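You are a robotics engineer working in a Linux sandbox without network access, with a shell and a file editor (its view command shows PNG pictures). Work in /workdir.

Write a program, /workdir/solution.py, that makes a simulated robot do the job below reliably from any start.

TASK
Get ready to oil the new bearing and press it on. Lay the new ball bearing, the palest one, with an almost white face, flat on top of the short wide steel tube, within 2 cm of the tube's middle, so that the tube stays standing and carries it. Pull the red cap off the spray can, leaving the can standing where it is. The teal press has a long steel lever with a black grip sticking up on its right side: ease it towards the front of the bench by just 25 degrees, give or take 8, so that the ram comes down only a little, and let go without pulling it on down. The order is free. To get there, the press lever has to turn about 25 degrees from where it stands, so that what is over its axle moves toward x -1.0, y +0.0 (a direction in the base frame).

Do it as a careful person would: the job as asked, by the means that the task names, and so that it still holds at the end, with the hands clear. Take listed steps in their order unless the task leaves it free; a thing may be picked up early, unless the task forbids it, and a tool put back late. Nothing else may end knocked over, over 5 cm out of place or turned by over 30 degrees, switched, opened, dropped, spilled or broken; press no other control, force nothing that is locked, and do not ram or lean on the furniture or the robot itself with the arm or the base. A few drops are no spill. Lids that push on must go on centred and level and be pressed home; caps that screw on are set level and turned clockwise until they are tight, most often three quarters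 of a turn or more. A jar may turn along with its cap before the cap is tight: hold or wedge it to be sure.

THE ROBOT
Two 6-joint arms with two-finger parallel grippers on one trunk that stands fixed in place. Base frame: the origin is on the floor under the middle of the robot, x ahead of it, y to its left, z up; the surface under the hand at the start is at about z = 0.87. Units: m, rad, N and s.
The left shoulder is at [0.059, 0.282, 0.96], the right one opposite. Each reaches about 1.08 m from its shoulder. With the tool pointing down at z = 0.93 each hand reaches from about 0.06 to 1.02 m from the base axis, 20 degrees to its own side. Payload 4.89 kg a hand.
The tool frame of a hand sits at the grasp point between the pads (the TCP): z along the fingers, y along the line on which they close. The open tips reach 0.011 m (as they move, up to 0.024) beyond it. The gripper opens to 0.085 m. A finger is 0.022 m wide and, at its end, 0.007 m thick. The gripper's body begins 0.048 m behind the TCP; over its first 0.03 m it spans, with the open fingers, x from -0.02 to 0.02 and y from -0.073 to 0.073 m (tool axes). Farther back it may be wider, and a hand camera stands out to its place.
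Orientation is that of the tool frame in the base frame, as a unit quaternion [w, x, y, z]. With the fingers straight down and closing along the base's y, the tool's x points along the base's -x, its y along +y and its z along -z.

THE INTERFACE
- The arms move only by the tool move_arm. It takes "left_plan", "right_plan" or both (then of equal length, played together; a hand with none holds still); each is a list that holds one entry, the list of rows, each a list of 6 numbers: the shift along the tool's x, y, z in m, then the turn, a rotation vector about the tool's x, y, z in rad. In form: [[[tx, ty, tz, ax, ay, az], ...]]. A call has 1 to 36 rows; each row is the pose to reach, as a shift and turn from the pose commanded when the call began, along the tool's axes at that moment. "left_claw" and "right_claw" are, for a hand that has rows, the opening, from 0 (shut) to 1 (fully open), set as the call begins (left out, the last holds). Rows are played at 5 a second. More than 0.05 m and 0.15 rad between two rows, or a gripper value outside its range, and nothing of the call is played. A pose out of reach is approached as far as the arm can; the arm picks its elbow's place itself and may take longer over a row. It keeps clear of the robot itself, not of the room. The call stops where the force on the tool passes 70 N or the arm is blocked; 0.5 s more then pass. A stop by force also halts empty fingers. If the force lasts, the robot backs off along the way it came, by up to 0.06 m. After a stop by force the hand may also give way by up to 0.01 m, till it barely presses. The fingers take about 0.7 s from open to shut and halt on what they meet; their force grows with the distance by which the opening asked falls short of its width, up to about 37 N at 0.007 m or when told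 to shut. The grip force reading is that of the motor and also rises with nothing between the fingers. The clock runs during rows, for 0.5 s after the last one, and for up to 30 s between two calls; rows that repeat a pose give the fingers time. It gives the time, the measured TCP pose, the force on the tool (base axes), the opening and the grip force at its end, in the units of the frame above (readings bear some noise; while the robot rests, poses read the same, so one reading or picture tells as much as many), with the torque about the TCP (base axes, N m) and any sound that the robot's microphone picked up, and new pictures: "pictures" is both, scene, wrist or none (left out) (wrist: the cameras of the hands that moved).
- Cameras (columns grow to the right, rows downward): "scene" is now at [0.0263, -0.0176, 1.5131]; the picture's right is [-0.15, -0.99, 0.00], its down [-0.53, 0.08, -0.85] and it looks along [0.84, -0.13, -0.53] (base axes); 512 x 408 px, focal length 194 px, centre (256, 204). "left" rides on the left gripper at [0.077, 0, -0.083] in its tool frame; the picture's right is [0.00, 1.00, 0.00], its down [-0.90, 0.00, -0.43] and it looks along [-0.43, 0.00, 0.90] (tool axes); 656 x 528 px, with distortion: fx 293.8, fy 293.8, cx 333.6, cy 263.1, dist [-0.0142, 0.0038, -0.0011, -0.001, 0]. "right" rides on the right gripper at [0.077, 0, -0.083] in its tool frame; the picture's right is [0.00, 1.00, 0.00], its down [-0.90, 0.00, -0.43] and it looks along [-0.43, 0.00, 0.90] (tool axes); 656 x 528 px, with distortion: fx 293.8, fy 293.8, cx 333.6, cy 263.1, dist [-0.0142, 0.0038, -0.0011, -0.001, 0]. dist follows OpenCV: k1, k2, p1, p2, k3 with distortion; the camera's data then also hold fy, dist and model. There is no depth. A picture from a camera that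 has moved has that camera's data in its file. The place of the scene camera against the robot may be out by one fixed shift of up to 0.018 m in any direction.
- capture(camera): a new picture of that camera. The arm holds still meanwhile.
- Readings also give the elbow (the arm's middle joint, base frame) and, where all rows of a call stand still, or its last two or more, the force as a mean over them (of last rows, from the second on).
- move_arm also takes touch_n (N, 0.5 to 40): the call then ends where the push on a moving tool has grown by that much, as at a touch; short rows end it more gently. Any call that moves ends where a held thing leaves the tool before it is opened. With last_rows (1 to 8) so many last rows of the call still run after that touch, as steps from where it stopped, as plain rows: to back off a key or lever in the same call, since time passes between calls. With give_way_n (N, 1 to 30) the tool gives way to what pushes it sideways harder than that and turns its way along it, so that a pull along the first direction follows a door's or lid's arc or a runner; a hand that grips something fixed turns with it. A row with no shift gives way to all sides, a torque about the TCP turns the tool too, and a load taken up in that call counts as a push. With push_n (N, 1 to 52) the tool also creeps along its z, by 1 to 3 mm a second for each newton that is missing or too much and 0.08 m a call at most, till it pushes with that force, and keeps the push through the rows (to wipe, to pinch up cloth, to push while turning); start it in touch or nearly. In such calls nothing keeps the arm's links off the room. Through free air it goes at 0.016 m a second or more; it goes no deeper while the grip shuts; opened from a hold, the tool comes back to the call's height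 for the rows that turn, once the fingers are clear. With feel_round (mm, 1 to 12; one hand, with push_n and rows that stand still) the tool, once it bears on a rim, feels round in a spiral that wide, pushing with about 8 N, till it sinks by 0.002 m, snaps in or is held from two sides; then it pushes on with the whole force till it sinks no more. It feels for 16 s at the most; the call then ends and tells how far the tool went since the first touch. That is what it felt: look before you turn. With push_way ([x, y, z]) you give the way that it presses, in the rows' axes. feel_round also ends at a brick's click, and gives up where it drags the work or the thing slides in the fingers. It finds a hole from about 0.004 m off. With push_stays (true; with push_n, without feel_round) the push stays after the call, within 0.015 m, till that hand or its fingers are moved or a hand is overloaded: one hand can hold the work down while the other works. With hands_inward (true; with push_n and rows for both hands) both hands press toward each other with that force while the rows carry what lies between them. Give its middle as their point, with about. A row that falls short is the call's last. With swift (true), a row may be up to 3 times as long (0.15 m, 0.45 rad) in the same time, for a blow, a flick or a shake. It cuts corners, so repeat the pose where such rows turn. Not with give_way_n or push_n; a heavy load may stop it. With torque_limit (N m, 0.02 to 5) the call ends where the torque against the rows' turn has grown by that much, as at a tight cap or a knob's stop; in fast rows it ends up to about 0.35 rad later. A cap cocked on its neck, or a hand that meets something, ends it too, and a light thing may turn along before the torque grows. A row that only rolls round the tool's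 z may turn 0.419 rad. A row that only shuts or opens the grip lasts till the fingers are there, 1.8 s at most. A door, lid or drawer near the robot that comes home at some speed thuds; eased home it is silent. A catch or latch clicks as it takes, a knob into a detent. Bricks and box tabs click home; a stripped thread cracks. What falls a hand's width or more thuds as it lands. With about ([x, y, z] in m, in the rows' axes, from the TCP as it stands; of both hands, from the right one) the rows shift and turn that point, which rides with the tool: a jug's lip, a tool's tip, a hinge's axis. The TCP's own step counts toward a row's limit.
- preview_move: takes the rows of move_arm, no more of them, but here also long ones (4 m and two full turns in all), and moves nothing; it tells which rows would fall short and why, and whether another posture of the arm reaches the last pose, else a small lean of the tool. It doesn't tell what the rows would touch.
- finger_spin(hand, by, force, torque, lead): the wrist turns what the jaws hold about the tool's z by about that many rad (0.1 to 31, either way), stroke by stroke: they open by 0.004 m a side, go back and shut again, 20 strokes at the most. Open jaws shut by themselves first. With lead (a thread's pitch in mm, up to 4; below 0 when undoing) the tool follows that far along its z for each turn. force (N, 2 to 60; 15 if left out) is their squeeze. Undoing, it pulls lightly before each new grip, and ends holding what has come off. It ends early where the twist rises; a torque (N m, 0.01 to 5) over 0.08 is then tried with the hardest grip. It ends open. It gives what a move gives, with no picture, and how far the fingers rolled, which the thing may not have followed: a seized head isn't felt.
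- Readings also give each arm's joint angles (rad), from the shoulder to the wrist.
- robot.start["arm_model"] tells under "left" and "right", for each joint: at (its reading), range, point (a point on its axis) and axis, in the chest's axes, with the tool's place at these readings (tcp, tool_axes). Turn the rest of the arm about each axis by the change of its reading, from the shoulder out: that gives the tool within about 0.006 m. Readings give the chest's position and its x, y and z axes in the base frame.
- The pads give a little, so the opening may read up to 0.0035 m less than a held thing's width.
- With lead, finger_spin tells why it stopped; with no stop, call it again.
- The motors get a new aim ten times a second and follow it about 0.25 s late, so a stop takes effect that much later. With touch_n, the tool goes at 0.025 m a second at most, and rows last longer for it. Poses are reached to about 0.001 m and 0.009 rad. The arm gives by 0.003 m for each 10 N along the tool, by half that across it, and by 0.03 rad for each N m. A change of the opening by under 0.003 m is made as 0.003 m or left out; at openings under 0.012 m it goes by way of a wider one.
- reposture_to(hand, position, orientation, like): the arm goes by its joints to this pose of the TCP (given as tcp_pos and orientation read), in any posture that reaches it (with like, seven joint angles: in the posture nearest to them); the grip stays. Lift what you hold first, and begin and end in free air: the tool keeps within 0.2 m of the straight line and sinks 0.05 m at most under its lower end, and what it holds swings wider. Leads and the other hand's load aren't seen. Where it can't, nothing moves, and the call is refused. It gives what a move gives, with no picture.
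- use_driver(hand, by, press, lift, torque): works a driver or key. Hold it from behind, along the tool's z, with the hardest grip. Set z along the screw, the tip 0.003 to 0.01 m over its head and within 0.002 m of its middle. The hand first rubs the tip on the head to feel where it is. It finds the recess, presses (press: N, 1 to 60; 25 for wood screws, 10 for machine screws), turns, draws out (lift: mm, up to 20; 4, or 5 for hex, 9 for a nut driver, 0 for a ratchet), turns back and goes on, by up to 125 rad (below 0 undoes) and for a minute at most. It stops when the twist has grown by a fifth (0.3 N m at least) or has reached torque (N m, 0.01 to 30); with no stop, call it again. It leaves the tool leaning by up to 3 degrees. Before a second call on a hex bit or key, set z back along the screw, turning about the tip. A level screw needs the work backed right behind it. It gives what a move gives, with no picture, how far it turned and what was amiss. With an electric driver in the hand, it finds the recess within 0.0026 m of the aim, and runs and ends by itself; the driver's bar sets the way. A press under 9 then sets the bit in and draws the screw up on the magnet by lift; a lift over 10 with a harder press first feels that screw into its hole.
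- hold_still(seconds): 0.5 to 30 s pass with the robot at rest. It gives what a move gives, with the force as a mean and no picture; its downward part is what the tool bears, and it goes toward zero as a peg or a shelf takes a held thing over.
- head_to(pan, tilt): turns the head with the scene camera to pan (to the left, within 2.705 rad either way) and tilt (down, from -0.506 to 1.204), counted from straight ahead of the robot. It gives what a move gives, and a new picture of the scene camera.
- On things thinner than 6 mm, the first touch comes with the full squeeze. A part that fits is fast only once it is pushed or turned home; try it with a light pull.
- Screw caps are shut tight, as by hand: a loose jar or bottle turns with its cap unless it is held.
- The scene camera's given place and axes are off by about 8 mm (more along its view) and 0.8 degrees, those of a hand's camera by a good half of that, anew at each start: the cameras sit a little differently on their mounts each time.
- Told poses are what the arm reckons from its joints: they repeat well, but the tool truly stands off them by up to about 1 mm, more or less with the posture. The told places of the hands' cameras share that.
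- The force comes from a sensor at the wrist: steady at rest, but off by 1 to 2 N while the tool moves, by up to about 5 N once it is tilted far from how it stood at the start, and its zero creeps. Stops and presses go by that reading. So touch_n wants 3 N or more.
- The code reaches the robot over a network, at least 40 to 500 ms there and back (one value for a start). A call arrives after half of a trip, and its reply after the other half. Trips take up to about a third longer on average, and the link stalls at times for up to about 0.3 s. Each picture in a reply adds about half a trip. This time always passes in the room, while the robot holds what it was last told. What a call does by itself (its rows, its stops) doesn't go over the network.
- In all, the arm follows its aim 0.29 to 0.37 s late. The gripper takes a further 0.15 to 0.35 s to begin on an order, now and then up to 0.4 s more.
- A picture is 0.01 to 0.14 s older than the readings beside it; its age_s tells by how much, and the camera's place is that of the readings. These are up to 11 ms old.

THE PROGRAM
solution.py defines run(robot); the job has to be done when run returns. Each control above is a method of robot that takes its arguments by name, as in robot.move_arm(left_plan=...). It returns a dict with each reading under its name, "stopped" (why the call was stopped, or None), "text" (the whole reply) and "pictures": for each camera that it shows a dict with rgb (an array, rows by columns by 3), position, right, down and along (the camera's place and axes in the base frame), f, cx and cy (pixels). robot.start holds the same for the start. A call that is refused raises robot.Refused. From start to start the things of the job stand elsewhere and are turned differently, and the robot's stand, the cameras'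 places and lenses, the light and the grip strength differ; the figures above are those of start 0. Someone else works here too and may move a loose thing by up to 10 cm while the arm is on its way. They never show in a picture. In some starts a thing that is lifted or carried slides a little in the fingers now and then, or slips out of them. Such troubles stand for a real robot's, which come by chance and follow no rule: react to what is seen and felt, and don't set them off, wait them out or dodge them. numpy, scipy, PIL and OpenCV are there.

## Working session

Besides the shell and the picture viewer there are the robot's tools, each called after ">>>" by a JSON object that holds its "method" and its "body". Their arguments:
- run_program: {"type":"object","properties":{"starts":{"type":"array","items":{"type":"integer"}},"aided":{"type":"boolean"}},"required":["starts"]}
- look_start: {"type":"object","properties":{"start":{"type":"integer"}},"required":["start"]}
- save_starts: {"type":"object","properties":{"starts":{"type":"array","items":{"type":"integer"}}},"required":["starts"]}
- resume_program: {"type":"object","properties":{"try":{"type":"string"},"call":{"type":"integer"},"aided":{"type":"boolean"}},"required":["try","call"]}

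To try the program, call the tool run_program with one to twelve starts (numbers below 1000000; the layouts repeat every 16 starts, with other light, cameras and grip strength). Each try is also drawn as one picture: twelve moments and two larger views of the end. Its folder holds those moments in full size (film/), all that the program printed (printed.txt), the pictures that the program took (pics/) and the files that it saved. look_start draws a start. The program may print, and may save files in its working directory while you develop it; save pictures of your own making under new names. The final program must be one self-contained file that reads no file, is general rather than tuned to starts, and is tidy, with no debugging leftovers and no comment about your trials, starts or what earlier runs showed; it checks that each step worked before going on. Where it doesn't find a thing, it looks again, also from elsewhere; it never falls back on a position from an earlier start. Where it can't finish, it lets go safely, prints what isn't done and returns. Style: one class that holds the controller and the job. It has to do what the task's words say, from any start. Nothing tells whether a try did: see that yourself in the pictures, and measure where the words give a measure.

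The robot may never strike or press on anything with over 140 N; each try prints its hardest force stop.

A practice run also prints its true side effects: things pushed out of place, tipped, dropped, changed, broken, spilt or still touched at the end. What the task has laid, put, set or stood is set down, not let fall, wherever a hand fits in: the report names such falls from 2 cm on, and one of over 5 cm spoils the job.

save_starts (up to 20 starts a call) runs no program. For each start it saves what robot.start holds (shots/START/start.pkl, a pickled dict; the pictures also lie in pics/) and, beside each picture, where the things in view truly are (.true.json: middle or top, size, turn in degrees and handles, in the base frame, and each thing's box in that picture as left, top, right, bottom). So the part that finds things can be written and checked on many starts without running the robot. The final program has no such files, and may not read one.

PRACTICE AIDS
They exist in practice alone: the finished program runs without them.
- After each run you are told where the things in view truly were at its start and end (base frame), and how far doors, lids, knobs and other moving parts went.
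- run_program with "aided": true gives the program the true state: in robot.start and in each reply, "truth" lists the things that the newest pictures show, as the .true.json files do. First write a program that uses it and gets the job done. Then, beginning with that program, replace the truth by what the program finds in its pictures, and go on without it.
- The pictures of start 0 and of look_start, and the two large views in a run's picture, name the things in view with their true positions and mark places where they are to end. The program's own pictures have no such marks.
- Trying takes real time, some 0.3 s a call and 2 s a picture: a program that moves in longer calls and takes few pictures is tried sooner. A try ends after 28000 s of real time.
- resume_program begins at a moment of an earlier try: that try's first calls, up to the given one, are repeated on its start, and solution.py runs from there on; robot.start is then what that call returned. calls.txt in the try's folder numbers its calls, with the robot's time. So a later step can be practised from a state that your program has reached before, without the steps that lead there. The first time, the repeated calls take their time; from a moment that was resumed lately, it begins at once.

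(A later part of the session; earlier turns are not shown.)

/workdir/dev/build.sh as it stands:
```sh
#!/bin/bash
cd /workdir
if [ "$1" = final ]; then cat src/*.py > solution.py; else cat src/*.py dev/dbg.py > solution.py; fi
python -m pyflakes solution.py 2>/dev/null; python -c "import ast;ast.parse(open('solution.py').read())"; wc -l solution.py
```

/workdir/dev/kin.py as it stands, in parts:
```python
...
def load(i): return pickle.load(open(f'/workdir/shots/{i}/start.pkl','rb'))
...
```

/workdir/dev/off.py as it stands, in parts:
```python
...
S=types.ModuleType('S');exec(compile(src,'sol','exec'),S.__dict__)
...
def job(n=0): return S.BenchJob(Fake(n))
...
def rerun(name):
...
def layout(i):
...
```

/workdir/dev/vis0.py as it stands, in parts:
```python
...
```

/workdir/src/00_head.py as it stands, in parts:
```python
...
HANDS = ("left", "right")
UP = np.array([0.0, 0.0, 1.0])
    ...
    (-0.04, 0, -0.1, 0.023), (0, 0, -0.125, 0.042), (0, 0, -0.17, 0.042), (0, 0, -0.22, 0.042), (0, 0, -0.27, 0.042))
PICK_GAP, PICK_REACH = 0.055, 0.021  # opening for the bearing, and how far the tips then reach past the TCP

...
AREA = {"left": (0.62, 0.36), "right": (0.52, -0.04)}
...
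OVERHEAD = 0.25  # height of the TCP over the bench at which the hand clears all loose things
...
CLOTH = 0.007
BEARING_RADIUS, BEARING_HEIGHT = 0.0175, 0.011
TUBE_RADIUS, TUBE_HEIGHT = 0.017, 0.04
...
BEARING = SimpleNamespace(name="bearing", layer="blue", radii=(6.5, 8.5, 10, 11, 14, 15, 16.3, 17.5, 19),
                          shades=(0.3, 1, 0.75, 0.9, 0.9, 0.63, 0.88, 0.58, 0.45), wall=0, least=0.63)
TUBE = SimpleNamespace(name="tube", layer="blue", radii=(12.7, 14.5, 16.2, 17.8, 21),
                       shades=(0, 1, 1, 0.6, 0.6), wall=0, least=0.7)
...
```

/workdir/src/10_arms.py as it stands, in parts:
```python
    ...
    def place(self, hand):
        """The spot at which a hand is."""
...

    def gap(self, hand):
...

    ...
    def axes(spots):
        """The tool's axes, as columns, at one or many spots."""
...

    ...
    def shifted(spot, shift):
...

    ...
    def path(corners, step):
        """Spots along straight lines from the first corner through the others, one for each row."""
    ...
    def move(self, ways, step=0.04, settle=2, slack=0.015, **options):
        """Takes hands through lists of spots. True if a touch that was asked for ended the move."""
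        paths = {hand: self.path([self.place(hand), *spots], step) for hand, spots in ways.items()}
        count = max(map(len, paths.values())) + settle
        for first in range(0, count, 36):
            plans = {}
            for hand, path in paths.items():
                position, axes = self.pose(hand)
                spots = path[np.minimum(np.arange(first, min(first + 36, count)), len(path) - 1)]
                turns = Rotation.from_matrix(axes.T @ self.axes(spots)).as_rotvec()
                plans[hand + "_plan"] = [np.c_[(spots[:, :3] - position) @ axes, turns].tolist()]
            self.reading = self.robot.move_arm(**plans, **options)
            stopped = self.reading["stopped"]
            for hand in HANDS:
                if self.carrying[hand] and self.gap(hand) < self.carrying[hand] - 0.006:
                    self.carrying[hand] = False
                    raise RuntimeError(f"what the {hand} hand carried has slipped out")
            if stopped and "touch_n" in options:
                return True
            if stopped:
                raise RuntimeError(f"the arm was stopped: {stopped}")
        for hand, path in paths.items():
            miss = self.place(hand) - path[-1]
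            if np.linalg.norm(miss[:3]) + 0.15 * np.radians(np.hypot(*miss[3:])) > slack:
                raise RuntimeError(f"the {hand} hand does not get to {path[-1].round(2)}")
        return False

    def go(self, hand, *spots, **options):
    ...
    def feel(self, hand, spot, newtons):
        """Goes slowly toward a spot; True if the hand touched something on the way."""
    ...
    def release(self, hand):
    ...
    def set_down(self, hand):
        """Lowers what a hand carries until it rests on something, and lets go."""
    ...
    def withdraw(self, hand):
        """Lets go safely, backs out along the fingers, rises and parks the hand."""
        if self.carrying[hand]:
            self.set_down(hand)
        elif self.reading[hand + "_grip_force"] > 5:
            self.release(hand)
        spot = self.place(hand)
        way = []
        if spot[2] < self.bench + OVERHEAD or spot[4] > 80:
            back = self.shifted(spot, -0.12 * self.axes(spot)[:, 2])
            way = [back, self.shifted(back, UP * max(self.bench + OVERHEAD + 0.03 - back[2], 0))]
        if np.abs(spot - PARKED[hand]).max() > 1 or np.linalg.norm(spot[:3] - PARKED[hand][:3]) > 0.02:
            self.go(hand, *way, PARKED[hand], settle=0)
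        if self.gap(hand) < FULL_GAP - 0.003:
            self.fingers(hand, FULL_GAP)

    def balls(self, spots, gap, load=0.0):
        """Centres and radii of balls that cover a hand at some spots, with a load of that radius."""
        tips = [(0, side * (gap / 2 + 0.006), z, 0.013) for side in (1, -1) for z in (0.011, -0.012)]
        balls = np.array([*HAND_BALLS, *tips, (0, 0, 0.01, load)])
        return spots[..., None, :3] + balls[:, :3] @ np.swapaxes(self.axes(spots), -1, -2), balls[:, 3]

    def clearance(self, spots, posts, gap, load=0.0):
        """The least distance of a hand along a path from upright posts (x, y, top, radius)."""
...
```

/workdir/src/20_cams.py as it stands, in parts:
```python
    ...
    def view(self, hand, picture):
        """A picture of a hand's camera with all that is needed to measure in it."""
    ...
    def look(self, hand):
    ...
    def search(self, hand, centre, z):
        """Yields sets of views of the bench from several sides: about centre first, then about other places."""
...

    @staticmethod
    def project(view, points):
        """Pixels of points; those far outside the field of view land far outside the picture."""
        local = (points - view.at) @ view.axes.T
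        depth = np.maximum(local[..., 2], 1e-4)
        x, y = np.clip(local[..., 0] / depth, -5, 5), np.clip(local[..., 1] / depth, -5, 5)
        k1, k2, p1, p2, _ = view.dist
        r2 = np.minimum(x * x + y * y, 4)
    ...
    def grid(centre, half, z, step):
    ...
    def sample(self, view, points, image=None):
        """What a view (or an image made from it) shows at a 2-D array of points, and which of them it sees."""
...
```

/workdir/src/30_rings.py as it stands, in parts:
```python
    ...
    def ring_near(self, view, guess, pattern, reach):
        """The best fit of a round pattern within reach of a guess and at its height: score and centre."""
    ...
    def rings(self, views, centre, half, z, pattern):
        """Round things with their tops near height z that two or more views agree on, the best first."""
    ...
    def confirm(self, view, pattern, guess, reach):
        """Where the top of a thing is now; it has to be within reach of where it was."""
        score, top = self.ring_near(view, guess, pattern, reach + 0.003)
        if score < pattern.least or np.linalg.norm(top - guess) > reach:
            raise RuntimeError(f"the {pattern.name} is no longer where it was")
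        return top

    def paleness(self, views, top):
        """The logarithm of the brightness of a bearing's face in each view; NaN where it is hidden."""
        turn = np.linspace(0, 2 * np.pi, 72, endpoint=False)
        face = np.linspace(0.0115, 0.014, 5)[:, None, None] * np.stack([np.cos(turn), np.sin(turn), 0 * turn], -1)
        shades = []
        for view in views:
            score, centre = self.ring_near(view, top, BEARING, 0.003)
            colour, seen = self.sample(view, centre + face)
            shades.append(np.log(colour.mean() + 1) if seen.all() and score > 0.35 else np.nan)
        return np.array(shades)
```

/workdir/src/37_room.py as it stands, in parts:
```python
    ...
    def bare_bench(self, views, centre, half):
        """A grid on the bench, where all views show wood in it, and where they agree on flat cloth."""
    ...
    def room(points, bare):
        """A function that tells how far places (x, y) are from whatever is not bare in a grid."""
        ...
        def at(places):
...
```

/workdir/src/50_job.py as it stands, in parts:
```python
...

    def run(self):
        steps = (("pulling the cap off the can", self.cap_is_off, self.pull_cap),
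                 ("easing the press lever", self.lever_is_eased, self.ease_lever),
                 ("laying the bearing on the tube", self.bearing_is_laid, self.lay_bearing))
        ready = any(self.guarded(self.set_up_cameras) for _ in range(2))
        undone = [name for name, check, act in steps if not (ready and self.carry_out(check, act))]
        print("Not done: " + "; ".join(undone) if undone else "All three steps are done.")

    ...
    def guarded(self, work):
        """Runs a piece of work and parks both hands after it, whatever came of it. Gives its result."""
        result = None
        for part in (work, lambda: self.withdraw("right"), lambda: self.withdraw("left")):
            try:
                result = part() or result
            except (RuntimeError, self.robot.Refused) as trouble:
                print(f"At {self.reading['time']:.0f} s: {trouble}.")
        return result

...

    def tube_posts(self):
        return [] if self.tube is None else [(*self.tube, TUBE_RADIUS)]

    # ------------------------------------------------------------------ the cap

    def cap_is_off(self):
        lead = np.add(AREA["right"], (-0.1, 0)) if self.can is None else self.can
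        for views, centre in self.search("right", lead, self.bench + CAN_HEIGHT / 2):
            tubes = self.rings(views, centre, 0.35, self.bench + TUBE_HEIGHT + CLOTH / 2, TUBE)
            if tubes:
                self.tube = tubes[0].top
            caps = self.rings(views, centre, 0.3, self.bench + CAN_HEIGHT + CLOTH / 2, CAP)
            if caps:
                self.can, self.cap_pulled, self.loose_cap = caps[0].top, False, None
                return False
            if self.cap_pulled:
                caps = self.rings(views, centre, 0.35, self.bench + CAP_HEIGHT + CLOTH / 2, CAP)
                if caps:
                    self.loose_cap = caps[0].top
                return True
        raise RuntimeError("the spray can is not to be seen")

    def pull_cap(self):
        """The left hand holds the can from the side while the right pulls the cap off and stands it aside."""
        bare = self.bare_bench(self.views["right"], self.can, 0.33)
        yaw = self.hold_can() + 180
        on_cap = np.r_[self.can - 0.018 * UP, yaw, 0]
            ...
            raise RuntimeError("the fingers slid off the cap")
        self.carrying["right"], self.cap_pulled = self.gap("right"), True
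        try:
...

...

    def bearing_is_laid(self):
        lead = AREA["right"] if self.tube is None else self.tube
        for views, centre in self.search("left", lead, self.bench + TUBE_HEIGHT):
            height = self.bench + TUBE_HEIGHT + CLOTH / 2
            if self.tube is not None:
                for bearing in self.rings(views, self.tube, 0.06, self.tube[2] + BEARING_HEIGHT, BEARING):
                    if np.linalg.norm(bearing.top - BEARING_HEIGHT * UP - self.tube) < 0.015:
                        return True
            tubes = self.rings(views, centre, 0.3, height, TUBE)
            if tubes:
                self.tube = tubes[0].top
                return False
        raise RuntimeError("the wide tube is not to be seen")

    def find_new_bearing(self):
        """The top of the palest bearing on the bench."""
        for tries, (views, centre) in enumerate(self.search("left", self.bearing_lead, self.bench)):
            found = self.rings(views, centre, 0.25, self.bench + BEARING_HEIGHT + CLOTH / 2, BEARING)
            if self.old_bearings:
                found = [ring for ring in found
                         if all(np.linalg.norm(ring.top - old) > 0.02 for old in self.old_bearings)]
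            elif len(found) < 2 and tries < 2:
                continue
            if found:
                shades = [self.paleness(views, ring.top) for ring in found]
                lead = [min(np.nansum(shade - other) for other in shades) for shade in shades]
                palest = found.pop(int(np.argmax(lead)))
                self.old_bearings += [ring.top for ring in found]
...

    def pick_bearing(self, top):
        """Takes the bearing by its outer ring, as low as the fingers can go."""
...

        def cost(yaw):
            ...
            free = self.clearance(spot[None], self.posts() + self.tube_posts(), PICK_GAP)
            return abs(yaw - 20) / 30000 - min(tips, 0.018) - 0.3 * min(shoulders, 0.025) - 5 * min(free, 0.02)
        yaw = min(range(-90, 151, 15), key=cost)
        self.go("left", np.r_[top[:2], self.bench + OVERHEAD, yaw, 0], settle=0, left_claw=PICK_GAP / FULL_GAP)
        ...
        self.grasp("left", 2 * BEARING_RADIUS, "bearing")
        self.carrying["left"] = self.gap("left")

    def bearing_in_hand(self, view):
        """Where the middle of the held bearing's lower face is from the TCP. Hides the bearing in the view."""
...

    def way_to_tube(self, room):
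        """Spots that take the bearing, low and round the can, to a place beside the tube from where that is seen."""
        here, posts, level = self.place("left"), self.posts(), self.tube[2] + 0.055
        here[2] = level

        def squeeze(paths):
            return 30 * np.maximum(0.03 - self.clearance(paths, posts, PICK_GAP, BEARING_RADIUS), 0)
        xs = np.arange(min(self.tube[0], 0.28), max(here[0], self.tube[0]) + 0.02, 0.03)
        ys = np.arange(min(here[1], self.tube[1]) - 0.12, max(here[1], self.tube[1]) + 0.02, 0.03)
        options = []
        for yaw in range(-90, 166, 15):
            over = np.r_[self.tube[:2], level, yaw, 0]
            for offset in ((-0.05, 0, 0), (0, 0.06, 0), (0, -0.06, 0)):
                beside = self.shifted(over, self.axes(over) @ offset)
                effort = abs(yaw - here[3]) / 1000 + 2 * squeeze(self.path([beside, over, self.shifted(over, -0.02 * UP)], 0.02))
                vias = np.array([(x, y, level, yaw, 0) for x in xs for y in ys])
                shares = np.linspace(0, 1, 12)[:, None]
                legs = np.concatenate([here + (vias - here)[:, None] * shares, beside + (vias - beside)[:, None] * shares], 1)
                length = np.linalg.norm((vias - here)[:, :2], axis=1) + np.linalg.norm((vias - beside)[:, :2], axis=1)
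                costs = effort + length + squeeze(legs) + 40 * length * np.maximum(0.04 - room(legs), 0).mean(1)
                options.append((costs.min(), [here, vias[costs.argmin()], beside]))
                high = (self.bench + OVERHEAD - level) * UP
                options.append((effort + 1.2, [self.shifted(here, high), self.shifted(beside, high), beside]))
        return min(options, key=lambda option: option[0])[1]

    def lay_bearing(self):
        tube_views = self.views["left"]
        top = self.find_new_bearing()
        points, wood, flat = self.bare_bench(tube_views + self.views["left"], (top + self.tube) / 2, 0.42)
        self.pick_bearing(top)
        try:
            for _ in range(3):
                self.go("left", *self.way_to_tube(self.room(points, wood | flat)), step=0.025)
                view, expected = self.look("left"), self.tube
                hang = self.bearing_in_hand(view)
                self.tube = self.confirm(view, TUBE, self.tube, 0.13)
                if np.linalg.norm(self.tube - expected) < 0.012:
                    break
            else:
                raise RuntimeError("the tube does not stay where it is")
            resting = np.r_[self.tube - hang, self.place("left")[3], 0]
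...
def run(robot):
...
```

View /workdir/dev/a.png

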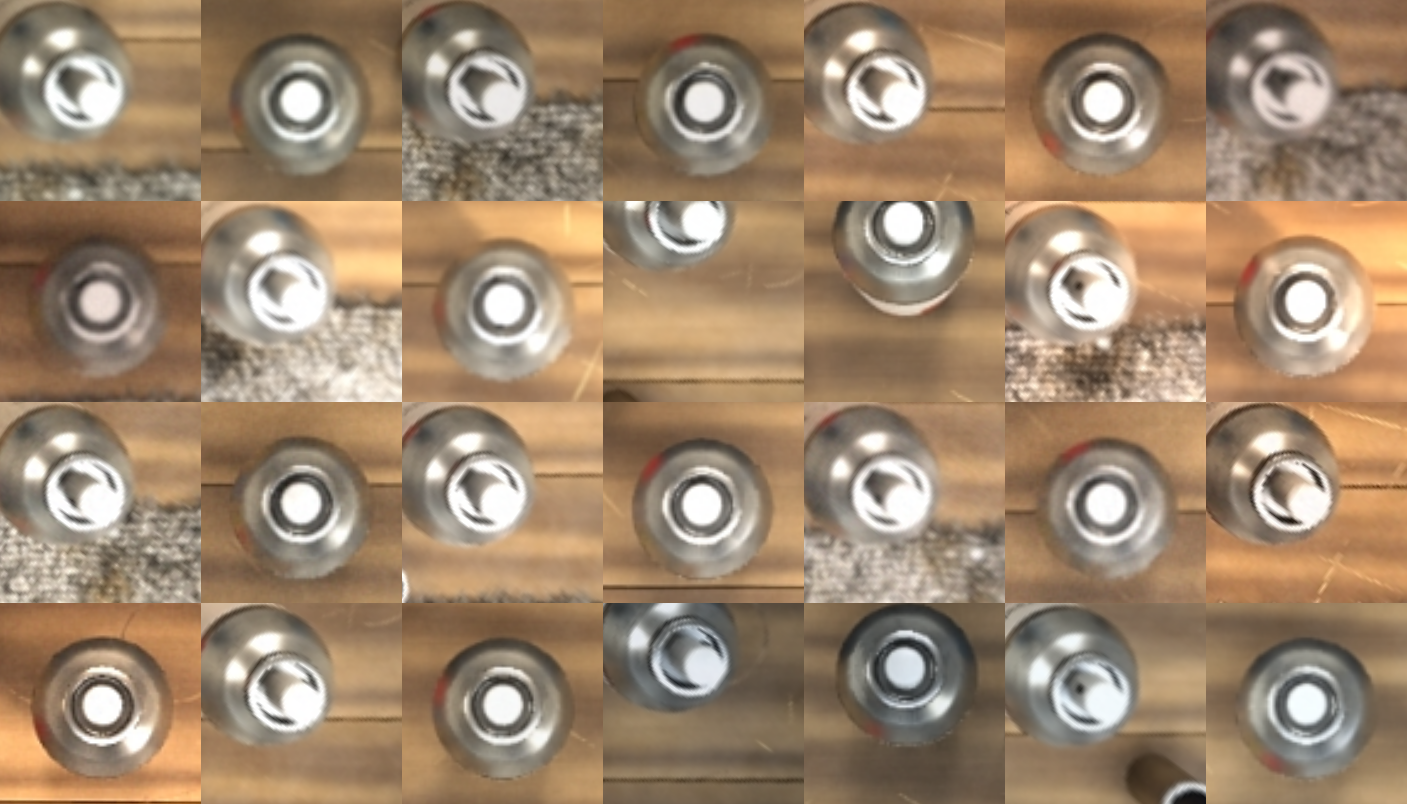

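```bash
cd /workdir/dev && cat > u3.py <<'E'
from off import *
from types import SimpleNamespace as N
D=pickle.load(open('nozzle.pkl','rb'))
pats=[N(name='n',layer='blue',radii=(6,8.5,11,14,17,27),shades=(1,.8,.6,.9,.35,.35),wall=0,least=.3),
N(name='n',layer='blue',radii=(7,14,17.5,27),shades=(1,.75,.3,.3),wall=0,least=.3),
N(name='n',layer='blue',radii=(7,14,17.5,29,34,40),shades=(1,.75,.3,.3,0,0),wall=0,least=.3)]
for name,(m,b,vs,c) in D.items():
    J=job(0);J.bench=b;o=[]
    for P in pats:
        r=J.rings(vs,c,.2,1.02,P)
        o.append(' '.join('%.2f(%d,%d,%.3f)'%(x.score,*((x.top-c)[:2]*1000),x.top[2]) for x in r[:2]))
    print(name[-2:],' | '.join(o))
E
python u3.py
```

```text
34 0.61(0,0,1.021) |  | 0.72(4,3,1.014)
46 0.57(0,0,1.029) 0.49(186,146,1.024) | 0.51(186,146,1.024) | 0.64(4,2,1.016)
33  |  | 0.68(7,5,1.008) 0.42(-18,-100,1.012)
35 0.60(0,0,1.027) 0.53(172,-67,1.024) | 0.61(4,1,1.025) 0.56(171,-67,1.025) | 0.66(3,2,1.018) 0.49(168,-70,1.025)
36 0.58(1,1,1.021) |  | 0.63(5,4,1.016)
37 0.53(-1,-125,1.029) | 0.56(-1,-124,1.029) 0.40(23,153,1.010) | 0.63(-25,5,1.009)
38  |  | 0.65(2,3,1.017) 0.36(155,74,1.011)
39 0.37(-168,47,1.008) | 0.54(182,161,1.027) 0.39(-169,46,1.008) | 0.61(5,4,1.012)
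40 0.56(0,-1,1.030) |  | 0.65(3,1,1.018)
41 0.56(0,0,1.027) |  | 0.64(4,3,1.017)
42 0.50(1,0,1.030) 0.41(-131,-14,1.009) | 0.46(-32,-96,1.030) | 0.56(4,3,1.018) 0.35(-132,31,1.022)
43  |  | 0.66(4,4,1.014)
44 0.56(-14,0,1.032) |  | 0.62(-10,2,1.019)
45 0.60(0,0,1.030) |  | 0.65(3,1,1.016) 0.42(-118,-31,1.019)
```

```bash
cd /workdir/dev && cat > u4.py <<'E'
from off import *
import re,os
for r in sorted(glob.glob('/workdir/runs/00[67]_start*')):
    n=int(r.split('start')[1]);T=layout(n);txt=open(r+'/log.txt').read()
    def first(p):
        m=re.findall(p,txt);return [np.array(x.split(),float)[:2] for x in m]
    can=first(r'cap \[[^\]]*\] [\d.]+\] -> \[([^\]]*)\]');tube=first(r'confirm \[view\d+ tube \[[^\]]*\] [\d.]+\] -> \[([^\]]*)\]');b=first(r'find_new_bearing \[\] -> \[([^\]]*)\]')
    f=lambda a,k:(np.round((a[0]-T[k]['centre'][:2])*1000) if a and k in T else None)
    print(n,f(can,'penetrating oil can'),f(tube,'wide drift tube'),f(b,'new bearing'))
E
python u4.py; grep -n "rings\|cap_is_off" ../runs/007_start42/log.txt | cut -c1-200 | head -8
```

```text
32 [-1.  0.] [ 2. -0.] [2. 1.]
34 [-1. -0.] [1. 0.] [1. 1.]
46 [ 0. -1.] [-1. -1.] [-0. -1.]
33 [ 0. -0.] [-1. -0.] [-1. -1.]
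35 [-1.  1.] [-1.  1.] [0. 0.]
36 [0. 0.] [2. 1.] [3. 1.]
37 [-0. -2.] [-0. -1.] [ 0. -2.]
38 [-1. -1.] [-2.  0.] [-1. -2.]
39 [-0. -1.] [-1. -2.] [-1. -2.]
40 [0. 1.] None [ 2. -1.]
41 [-1.  1.] [1. 2.] [1. 1.]
42 [-0. -1.] [ 0. -1.] [ 1. -2.]
43 [ 0. -0.] [1. 1.] [2. 1.]
44 [-1.  0.] [0. 2.] [1. 1.]
45 [0. 0.] [2. 0.] [2. 1.]
25:28.5 rings [[view8 view9 view10] [ 0.42   -0.04    0.9585] 0.3500 0.9140 tube] -> [[[ 0.3145 -0.036   0.9109] 0.9379]]
26:28.5 rings [[view8 view9 view10] [ 0.42   -0.04    0.9585] 0.3000 1.0500 cap] -> []
33:41.3 rings [[view11 view12 view13] [0.34   0.08   0.9585] 0.3500 0.9140 tube] -> [[[ 0.3143 -0.0358  0.9111] 0.9407]]
34:41.3 rings [[view11 view12 view13] [0.34   0.08   0.9585] 0.3000 1.0500 cap] -> [[[0.3611 0.0561 1.0455] 0.9687]]
35:41.3 cap_is_off [] -> False
73:108.3 rings [[view19 view20 view21] [0.3606 0.0557 0.9585] 0.3500 0.9140 tube] -> [[[ 0.3145 -0.036   0.9105] 0.9439]]
74:108.3 rings [[view19 view20 view21] [0.3606 0.0557 0.9585] 0.3000 1.0500 cap] -> []
75:108.3 rings [[view19 view20 view21] [0.3606 0.0557 0.9585] 0.3500 0.9200 cap] -> [[[ 0.4222 -0.1372  0.9153] 0.9780]]
```

```bash
cd /workdir/dev && cat > u3.py <<'E'
from off import *
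from types import SimpleNamespace as N
D=pickle.load(open('nozzle.pkl','rb'))
pats=[N(name='n',layer='blue',radii=(6.3,8.5,11,14,17,22),shades=(1,.45,.25,.75,.3,.3),wall=0,least=.3),
N(name='n',layer='blue',radii=(6.5,8.5,13,15,17,24),shades=(1,.4,.4,.5,.3,.3),wall=0,least=.3),
N(name='n',layer='blue',radii=(6.5,8.5,15,17.5,27,31,36),shades=(1,.55,.6,.35,.35,0.1,0.1),wall=0,least=.3)]
for name,(m,b,vs,c) in D.items():
    J=job(0);J.bench=b;o=[]
    for P in pats:
        q=[]
        for v in vs:
            s,t=J.ring_near(v,np.r_[c[:2],1.025],P,.12)
            q.append('%.2f(%d)'%(s,np.linalg.norm((t-c)[:2])*1000))
        o.append(' '.join(q))
    print(name[-2:],' | '.join(o))
E
python u3.py
```

```text
34 0.51(3) 0.77(0) 0.52(3) | 0.60(3) 0.72(0) 0.59(3) | 0.68(1) 0.74(1) 0.59(11)
46 0.51(3) 0.77(0) 0.71(119) | 0.59(4) 0.71(0) 0.82(119) | 0.60(1) 0.70(1) 0.57(120)
33 0.52(4) 0.69(0) 0.48(23) | 0.61(3) 0.65(0) 0.54(4) | 0.64(2) 0.65(1) 0.55(10)
35 0.51(2) 0.76(0) 0.61(93) | 0.59(3) 0.71(0) 0.68(93) | 0.60(0) 0.71(1) 0.56(4)
36 0.47(0) 0.68(1) 0.50(58) | 0.52(3) 0.61(1) 0.55(59) | 0.58(1) 0.66(9) 0.62(7)
37 0.59(30) 0.65(32) 0.53(31) | 0.68(30) 0.58(32) 0.56(31) | 0.63(31) 0.61(23) 0.50(32)
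38 0.46(0) 0.62(0) 0.66(113) | 0.52(2) 0.55(0) 0.75(115) | 0.60(2) 0.64(8) 0.56(8)
39 0.48(2) 0.70(0) 0.48(2) | 0.55(3) 0.64(0) 0.55(3) | 0.57(119) 0.67(1) 0.54(11)
40 0.50(2) 0.73(1) 0.69(97) | 0.58(3) 0.66(1) 0.75(97) | 0.62(1) 0.68(1) 0.59(97)
41 0.47(2) 0.74(0) 0.69(108) | 0.55(4) 0.67(0) 0.81(108) | 0.57(0) 0.69(1) 0.63(109)
42 0.52(5) 0.63(1) 0.55(3) | 0.61(5) 0.60(1) 0.64(3) | 0.53(0) 0.55(2) 0.51(5)
43 0.52(3) 0.69(0) 0.63(88) | 0.62(4) 0.75(113) 0.72(87) | 0.63(1) 0.65(1) 0.52(11)
44 0.58(12) 0.68(14) 0.62(13) | 0.69(12) 0.64(14) 0.71(13) | 0.60(14) 0.64(14) 0.57(14)
45 0.55(2) 0.76(0) 0.52(2) | 0.64(3) 0.70(0) 0.61(2) | 0.63(1) 0.71(0) 0.55(3)
```

```bash
cd /workdir/dev && cat > margins.py <<'E'
from off import *
import re,os
for r in sorted(glob.glob('/workdir/runs/%s_start*'%sys.argv[1])):
    name=os.path.basename(r);txt=open(r+'/log.txt').read();J,V=rerun(name);o={}
    for k in re.findall(r'bearing_in_hand \[view(\d+)\]',txt):
        v=V[int(k)];p=v.tool[0]
        f=[J.ring_near(v,p-d*S.UP,S.BEARING,.01)[0] for d in np.arange(.01,.023,.002)];o.setdefault('hand',[]).append(max(f))
        try: J.bearing_in_hand(v)
        except RuntimeError: pass
    for k,p,g,re_ in re.findall(r'confirm \[view(\d+) (\w+) \[([^\]]*)\] ([\d.]+)',txt):
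        o.setdefault(p,[]).append(J.ring_near(V[int(k)],np.array(g.split(),float),getattr(S,p.upper()),float(re_)+.003)[0])
    pal=[np.array(x.split(),float) for x in re.findall(r'paleness .*-> \[([^\]]*)\]',txt)]
    print(name[-3:],' '.join(k+':'+','.join('%.2f'%x for x in (v if k!='cap' else [min(v)])) for k,v in o.items()),'pale',(pal[0]-pal[1]).round(2) if len(pal)>1 else '',len(pal))
E
python margins.py '00[67]'
```

```text
t32 hand:0.89 cap:0.96 bearing:0.89,0.75 tube:0.94 pale [0.53  nan 0.24] 2
t34 hand:0.77 cap:0.97 bearing:0.87,0.77 tube:0.89 pale [0.52 0.13 0.1 ] 2
t46 hand:0.81 cap:0.97 bearing:0.90,0.78 tube:0.90 pale [0.39 0.4  0.11] 2
t33 hand:0.86 cap:0.97 bearing:0.89,0.80 tube:0.91 pale [0.66 0.21 0.18] 2
t35 hand:0.89 cap:0.97 bearing:0.89,0.80 tube:0.94 pale [0.66 0.15 0.19] 2
t36 hand:0.85 cap:0.93 bearing:0.85,0.71 tube:0.92 pale [0.61 0.16 0.18] 2
t37 hand:0.81 cap:0.97 bearing:0.88,0.77 tube:0.93 pale [0.52 0.1  0.14] 2
t38 hand:0.89 cap:0.91 bearing:0.87,0.76 tube:0.89 pale [ 0.56 -0.07  0.24] 2
t39 hand:0.88 cap:0.96 bearing:0.87,0.74 tube:0.88 pale [0.58 0.09 0.15] 2
t40 cap:0.96 bearing:0.88,0.73,0.74,0.67,0.79,0.66,0.78,0.63,0.79,0.64 pale [0.63 0.23 0.21] 6
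t41 hand:0.87 cap:0.94 bearing:0.89,0.80 tube:0.94 pale [0.64 0.2  0.18] 2
t42 hand:0.80 cap:0.97 bearing:0.83,0.68 tube:0.86 pale [0.44 0.18 0.1 ] 2
t43 hand:0.65 cap:0.96 bearing:0.89,0.79,0.94,0.95 tube:0.78 pale [0.74 0.23 0.16] 3
t44 hand:0.89 cap:0.96 bearing:0.88,0.77 tube:0.89 pale [0.6  0.18 0.09] 2
t45 hand:0.79 cap:0.96 bearing:0.87,0.74 tube:0.94 pale [0.55 0.08 0.15] 2
```

```bash
cd /workdir && python - <<'E'
import re
def sub(f,a,b):
    s=open('src/'+f).read();assert s.count(a)==1,(f,a,s.count(a));open('src/'+f,'w').write(s.replace(a,b))
# head
sub('00_head.py','''PICK_GAP, PICK_REACH''','''LEFT_YAWS = range(-135, 91, 15)  # what the left wrist can turn to anywhere over the work
PICK_GAP, PICK_REACH''')
# arms
sub('10_arms.py','''            stopped = self.reading["stopped"]
            for hand in HANDS:
                if self.carrying[hand] and self.gap(hand) < self.carrying[hand] - 0.006:
''','''            stopped = self.reading["stopped"] or ""
            for hand in paths:
                if self.carrying[hand] and ("left the tool" in stopped or self.gap(hand) < 0.004):
''')
sub('10_arms.py','''does not get to {path[-1].round(2)}")''','''does not get to {path[-1].round(2).tolist()}")''')
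sub('10_arms.py','''        if self.carrying[hand]:
            self.set_down(hand)
        elif self.reading[hand + "_grip_force"] > 5:
            self.release(hand)
''','''        if self.carrying[hand]:
            self.set_down(hand)
        elif self.reading[hand + "_grip_force"] > 5 and self.gap(hand) > 0.004:
            self.release(hand)
''')
# rings
sub('30_rings.py','''        if score < pattern.least or np''','''        if score < pattern.least - 0.1 or np''')
# job
sub('50_job.py','''        for part in (work, lambda: self.withdraw("right"), lambda: self.withdraw("left")):
''','''        parking = [partial(self.withdraw, hand) for hand in ("right", "right", "left", "left")]
        for part in (work, *parking):
''')
sub('50_job.py','''and parks both hands after it, whatever came of it. Gives its result.''','''and gives its result. Whatever came of it, each hand gets two tries to park.''')
sub('00_head.py','from types import','from functools import partial\nfrom types import')
sub('50_job.py','''            if self.cap_pulled:
                caps''','''            if self.cap_pulled and self.redness(views, self.can - 0.015 * UP) < 0.5:
                caps''')
sub('50_job.py','self.carrying["right"], self.cap_pulled = self.gap("right"), True','self.carrying["right"] = self.cap_pulled = True')
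sub('50_job.py','self.carrying["left"] = self.gap("left")','self.carrying["left"] = True')
sub('50_job.py','min(range(-90, 151, 15), key=cost)','min(LEFT_YAWS, key=cost)')
sub('50_job.py','for yaw in range(-90, 166, 15):','for yaw in LEFT_YAWS:')
sub('30_rings.py','''    def paleness(''','''    def redness(self, views, spot):
        """The share of the views of a spot that show it red; NaN if none shows it."""
        samples = [self.sample(view, self.grid(spot, 0.008, spot[2], 0.002), view.layers["red"]) for view in views]
        votes = [np.median(values) > 6 for values, seen in samples if seen.all()]
        return np.mean(votes) if votes else np.nan

    def paleness(''')
s=open('src/50_job.py').read()
a=s.index('    def bearing_is_laid');b=s.index('    def pick_bearing')
s=s[:a]+'''    def bearing_is_laid(self):
        """Looks for the tube: True if it carries a bearing, False if it is bare."""
        lead = AREA["right"] if self.tube is None else self.tube
        for views, centre in self.search("left", lead, self.bench + TUBE_HEIGHT):
            if self.tube is not None:
                for bearing in self.rings(views, self.tube, 0.06, self.tube[2] + BEARING_HEIGHT, BEARING):
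                    if np.linalg.norm(bearing.top - BEARING_HEIGHT * UP - self.tube) < 0.015:
                        return True
            if self.tube_in(views, centre):
                return False
        raise RuntimeError("the wide tube is not to be seen")

    def find_new_bearing(self):
        """The top of the palest bearing on the bench. Looks from other places while the choice is not clear."""
        for tries, (views, centre) in enumerate(self.search("left", self.bearing_lead, self.bench)):
            rings = self.rings(views, centre, 0.25, self.bench + BEARING_HEIGHT + CLOTH / 2, BEARING)
            tops = [ring.top for ring in rings if all(np.linalg.norm(ring.top - old) > 0.02 for old in self.old_bearings)]
            shades = [self.paleness(views, top) for top in tops]
            leads = [min((np.nansum(shade - other) for other in shades if other is not shade),
                         default=len(self.old_bearings)) for shade in shades]
            if tops and (max(leads) > 0.3 or tries > 1):
                self.bearing_lead = tops.pop(int(np.argmax(leads)))
                self.old_bearings += tops
                return self.bearing_lead
        raise RuntimeError("the new bearing is not to be seen")

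'''+s[b:]
a=s.index('    def way_to_tube');b=s.index('\n\ndef run(')
s=s[:a]+'''    def way_to_tube(self, room):
        """Spots that take the bearing to a place beside the tube from where that is seen.

        From a low start they keep low and go round the can and the clutter, if there is such a way.
        """
        here, posts, level = self.place("left"), self.posts(), self.tube[2] + 0.055
        starts_low = here[2] < level + 0.01
        here[2] = level
        high = (self.bench + OVERHEAD - level) * UP
        xs = np.arange(min(self.tube[0], 0.28), max(here[0], self.tube[0]) + 0.02, 0.03)
        ys = np.arange(min(here[1], self.tube[1]) - 0.12, max(here[1], self.tube[1]) + 0.02, 0.03)
        shares = np.linspace(0, 1, 12)[:, None]

        def squeeze(paths):
            return 30 * np.maximum(0.03 - self.clearance(paths, posts, PICK_GAP, BEARING_RADIUS), 0)
        options = []
        for yaw in LEFT_YAWS:
            over = np.r_[self.tube[:2], level, yaw, 0]
            vias = np.array([(x, y, level, yaw, 0) for x in xs for y in ys])
            for offset in ((-0.05, 0, 0), (0, 0.075, 0), (0, -0.075, 0)):
                beside = self.shifted(over, self.axes(over) @ offset)
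                landing = self.path([beside, over, self.shifted(over, -0.02 * UP)], 0.02)
                effort = abs(yaw - here[3]) / 1000 + 2 * squeeze(landing) + 5 * max(0.03 - room(beside), 0)
                options.append((effort + 1.2, [self.shifted(here, high), self.shifted(beside, high), beside]))
                if starts_low:
                    legs = np.concatenate([end + (vias - end)[:, None] * shares for end in (here, beside)], 1)
                    length = sum(np.linalg.norm((vias - end)[:, :2], axis=1) for end in (here, beside))
                    costs = effort + length + squeeze(legs) + 40 * length * np.maximum(0.04 - room(legs), 0).mean(1)
                    options.append((costs.min(), [here, vias[costs.argmin()], beside]))
        return min(options, key=lambda option: option[0])[1]

    def bring_bearing(self, room):
        """Carries the bearing to the tube, following that if it was moved. Gives the spot to let go at."""
        for _ in range(3):
            self.go("left", *self.way_to_tube(room), step=0.025)
            view = self.look("left")
            hang = self.bearing_in_hand(view)
            score, top = self.ring_near(view, self.tube, TUBE, 0.13)
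            if score > TUBE.least:
                moved, self.tube = np.linalg.norm(top - self.tube), top
                if moved < 0.012:
                    return np.r_[top - hang, self.place("left")[3], 0]
                continue
            spot = self.place("left")
            spot[2] = self.bench + OVERHEAD
            self.go("left", spot)
            any(self.tube_in(*sight) for sight in self.search("left", self.tube, self.tube[2]))
        raise RuntimeError("the tube does not stay where it is")

    def lay_bearing(self):
        tube_views = self.views["left"]
        top = self.find_new_bearing()
        points, wood, flat = self.bare_bench(tube_views + self.views["left"], (top + self.tube) / 2, 0.42)
        self.pick_bearing(top)
        try:
            resting = self.bring_bearing(self.room(points, wood | flat))
            self.go("left", self.shifted(resting, 0.015 * UP), step=0.015)
            if not self.feel("left", self.shifted(resting, -0.01 * UP), 3):
                raise RuntimeError("the bearing did not come to rest on the tube")
            self.release("left")
        finally:
            self.bearing_lead = self.place("left")[:3]
'''+s[b:]
s=s.replace('''            tubes = self.rings(views, centre, 0.35, self.bench + TUBE_HEIGHT + CLOTH / 2, TUBE)
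            if tubes:
                self.tube = tubes[0].top
''','''            self.tube_in(views, centre)
''')
s=s.replace('''    def tube_posts(self):
        return [] if self.tube is None else [(*self.tube, TUBE_RADIUS)]
''','''    def tube_posts(self):
        return [] if self.tube is None else [(*self.tube, TUBE_RADIUS)]

    def tube_in(self, views, centre):
        """Whether some views show the bare top of the wide tube; notes where it is."""
        tubes = self.rings(views, centre, 0.35, self.bench + TUBE_HEIGHT + CLOTH / 2, TUBE)
        if tubes:
            self.tube = tubes[0].top
        return bool(tubes)
''')
open('src/50_job.py','w').write(s)
E
dev/build.sh; cd dev; cat > t7.py <<'E'
from off import *
for i in range(16):
    T=layout(i);J=job(i)
    try: J.can=np.r_[T['penetrating oil can']['centre'][:2],1.046];J.tube=np.r_[T['wide drift tube']['centre'][:2],.91];b=T['new bearing']['centre']
    except KeyError as e: print(i,e);continue
    J.cap_pulled=True;J.place=lambda h:np.r_[b[:2],.9,15,0]
    t=time.time();w=J.way_to_tube(lambda p:np.ones(p.shape[:-1]));over=np.r_[J.tube[:2],.935,w[-1][3:]]
    print(i,J.can[:2],J.tube[:2],'via',w[1].round(2),'end',(w[2][:2]-J.tube[:2]).round(2),'clr %.3f %.3f'%(J.clearance(J.path(w,.01),J.posts(),.055,.0175),J.clearance(J.path([w[-1],over],.01),J.posts(),.055,.0175)),round(time.time()-t,1))
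E
python t7.py
```

```text
914 solution.py
0 [0.512 0.111] [0.367 0.001] via [ 0.43  0.24  0.97 15.    0.  ] end [-0.02  0.07] clr 0.038 0.085 0.5
1 [0.348 0.095] [ 0.292 -0.06 ] via [ 0.46 -0.03  0.97  0.    0.  ] end [0.05 0.  ] clr 0.033 0.044 0.5
2 [ 0.393 -0.043] [0.357 0.034] via [  0.49   0.21   0.97 -45.     0.  ] end [0.05 0.05] clr 0.036 0.009 0.4
3 [0.448 0.006] [ 0.28  -0.008] via [ 0.58  0.41  0.97 15.    0.  ] end [-0.02  0.07] clr 0.074 0.077 0.5
4 [0.438 0.111] [ 0.283 -0.072] via [ 0.34  0.23  0.97 15.    0.  ] end [-0.02  0.07] clr 0.040 0.126 0.5
5 [ 0.268 -0.03 ] [0.438 0.   ] via [ 0.46  0.15  0.97 15.    0.  ] end [-0.02  0.07] clr 0.069 0.039 0.4
6 [0.475 0.064] [ 0.468 -0.143] via [ 0.61  0.04  0.97 15.    0.  ] end [0.05 0.01] clr 0.029 0.087 0.6
7 [ 0.437 -0.063] [ 0.255 -0.097] via [ 0.47  0.23  0.97 15.    0.  ] end [-0.02  0.07] clr 0.073 0.093 0.6
8 [ 0.374 -0.033] [ 0.47  -0.042] via [ 0.58  0.38  0.97 30.    0.  ] end [0.04 0.02] clr 0.039 0.010 0.5
9 [ 0.422 -0.049] [0.288 0.026] via [0.55 0.39 0.97 0.   0.  ] end [0.   0.08] clr 0.106 0.068 0.4
10 [0.361 0.056] [ 0.314 -0.036] via [ 0.46 -0.07  0.97 30.    0.  ] end [ 0.04 -0.06] clr 0.033 0.025 0.5
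11 [0.343 0.016] [ 0.411 -0.083] via [  0.49   0.01   0.97 -15.     0.  ] end [ 0.05 -0.01] clr 0.031 0.028 0.5
12 [0.287 0.059] [ 0.284 -0.071] via [ 0.43  0.02  0.97 90.    0.  ] end [0.08 0.  ] clr 0.037 0.040 0.6
13 [ 0.338 -0.078] [0.445 0.038] via [ 0.55  0.31  0.97 15.    0.  ] end [-0.02  0.07] clr 0.112 0.046 0.4
14 [ 0.435 -0.082] [ 0.447 -0.169] via [ 0.58 -0.14  0.97 75.    0.  ] end [ 0.07 -0.02] clr 0.034 0.011 0.5
15 [0.359 0.066] [ 0.412 -0.139] via [0.49 0.01 0.97 0.   0.  ] end [0.   0.08] clr 0.034 0.042 0.7
```

```bash
cd /workdir && cat > dev/ed.py <<'E'
def sub(f,a,b):
    import glob
    f=glob.glob('/workdir/src/'+f+'*')[0]
    s=open(f).read();assert s.count(a)==1,(f,a,s.count(a));open(f,'w').write(s.replace(a,b))
def between(f,a,b,new):
    import glob
    f=glob.glob('/workdir/src/'+f+'*')[0]
    s=open(f).read();i=s.index(a);j=s.index(b,i);open(f,'w').write(s[:i]+new+s[j:])
E
cd dev && python - <<'E'
from ed import *
sub('00','''LEFT_YAWS = range(-135, 91, 15)  # what the left wrist can turn to anywhere over the work
''','''LEFT_SHOULDER = (0.059, 0.282)
YAWS, WRIST_TURN = range(-165, 166, 15), 155  # the yaws to choose from, and how far a wrist may turn from its arm
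''')
sub('10','''    def balls(''','''    @staticmethod
    def overturned(spots):
        """Whether the left wrist would have to turn too far somewhere along a path."""
        heading = np.degrees(np.arctan2(spots[..., 1] - LEFT_SHOULDER[1], spots[..., 0] - LEFT_SHOULDER[0]))
        return (np.abs(spots[..., 3] - heading) > WRIST_TURN).any(-1)

    def balls(''')
sub('50','''            return abs(yaw - 20) / 30000 - min(tips, 0.018) - 0.3 * min(shoulders, 0.025) - 5 * min(free, 0.02)
        yaw = min(LEFT_YAWS, key=cost)''','''            comfort = min(tips, 0.018) + 0.3 * min(shoulders, 0.025) + 5 * min(free, 0.02)
            return self.overturned(spot[None]) + abs(yaw - 20) / 30000 - comfort
        yaw = min(YAWS, key=cost)''')
sub('50','''            return 30 * np.maximum(0.03 - self.clearance(paths, posts, PICK_GAP, BEARING_RADIUS), 0)
''','''            free = self.clearance(paths, posts, PICK_GAP, BEARING_RADIUS)
            return 30 * np.maximum(0.03 - free, 0) + 10 * self.overturned(paths)
''')
sub('50','for yaw in LEFT_YAWS:','for yaw in YAWS:')
sub('50','self.shifted(over, -0.02 * UP)], 0.02)\n                effort','self.shifted(over, -0.03 * UP)], 0.02)\n                effort')
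between('50','''        for _ in range(3):
            self.go("left", *self.way_to_tube''','''        raise RuntimeError("the tube does not stay''','''        lost = False
        for _ in range(3):
            if lost:
                self.go("left", self.shifted(self.place("left"), 0.16 * UP))
                for views, centre in self.search("left", self.tube, self.tube[2]):
                    if self.tube_in(views, centre):
                        break
            self.go("left", *self.way_to_tube(room), step=0.025)
            view = self.look("left")
            hang = self.bearing_in_hand(view)
            score, top = self.ring_near(view, self.tube, TUBE, 0.13)
            lost = score < TUBE.least
            if not lost:
                moved, self.tube = np.linalg.norm(top - self.tube), top
                if moved < 0.012:
                    return np.r_[top - hang, self.place("left")[3], 0]
''')
E
./build.sh; python t7.py
```

```text
925 solution.py
0 [0.512 0.111] [0.367 0.001] via [ 0.43  0.24  0.97 15.    0.  ] end [-0.02  0.07] clr 0.038 0.085 0.7
1 [0.348 0.095] [ 0.292 -0.06 ] via [ 0.46 -0.03  0.97  0.    0.  ] end [0.05 0.  ] clr 0.033 0.044 0.5
2 [ 0.393 -0.043] [0.357 0.034] via [  0.52   0.27   0.97 -30.     0.  ] end [0.04 0.06] clr 0.041 0.012 0.4
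3 [0.448 0.006] [ 0.28  -0.008] via [ 0.58  0.41  0.97 15.    0.  ] end [-0.02  0.07] clr 0.074 0.077 0.4
4 [0.438 0.111] [ 0.283 -0.072] via [ 0.34  0.23  0.97 15.    0.  ] end [-0.02  0.07] clr 0.040 0.126 0.5
5 [ 0.268 -0.03 ] [0.438 0.   ] via [ 0.46  0.15  0.97 15.    0.  ] end [-0.02  0.07] clr 0.069 0.039 0.4
6 [0.475 0.064] [ 0.468 -0.143] via [ 0.61  0.04  0.97 15.    0.  ] end [0.05 0.01] clr 0.029 0.087 0.7
7 [ 0.437 -0.063] [ 0.255 -0.097] via [ 0.47  0.23  0.97 15.    0.  ] end [-0.02  0.07] clr 0.073 0.093 0.6
8 [ 0.374 -0.033] [ 0.47  -0.042] via [   0.55    0.17    0.97 -150.      0.  ] end [ 0.04 -0.06] clr 0.052 0.021 0.5
9 [ 0.422 -0.049] [0.288 0.026] via [0.55 0.39 0.97 0.   0.  ] end [0.   0.08] clr 0.106 0.068 0.5
10 [0.361 0.056] [ 0.314 -0.036] via [ 0.46 -0.07  0.97 30.    0.  ] end [ 0.04 -0.06] clr 0.033 0.025 0.7
11 [0.343 0.016] [ 0.411 -0.083] via [  0.55   0.25   0.97 105.     0.  ] end [0.07 0.02] clr 0.048 0.034 0.8
12 [0.287 0.059] [ 0.284 -0.071] via [ 0.43  0.02  0.97 90.    0.  ] end [0.08 0.  ] clr 0.037 0.040 0.9
13 [ 0.338 -0.078] [0.445 0.038] via [ 0.55  0.31  0.97 15.    0.  ] end [-0.02  0.07] clr 0.112 0.046 0.4
14 [ 0.435 -0.082] [ 0.447 -0.169] via [ 0.58 -0.14  0.97 60.    0.  ] end [ 0.06 -0.04] clr 0.033 0.011 0.5
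15 [0.359 0.066] [ 0.412 -0.139] via [0.49 0.01 0.97 0.   0.  ] end [0.   0.08] clr 0.034 0.042 0.6
```

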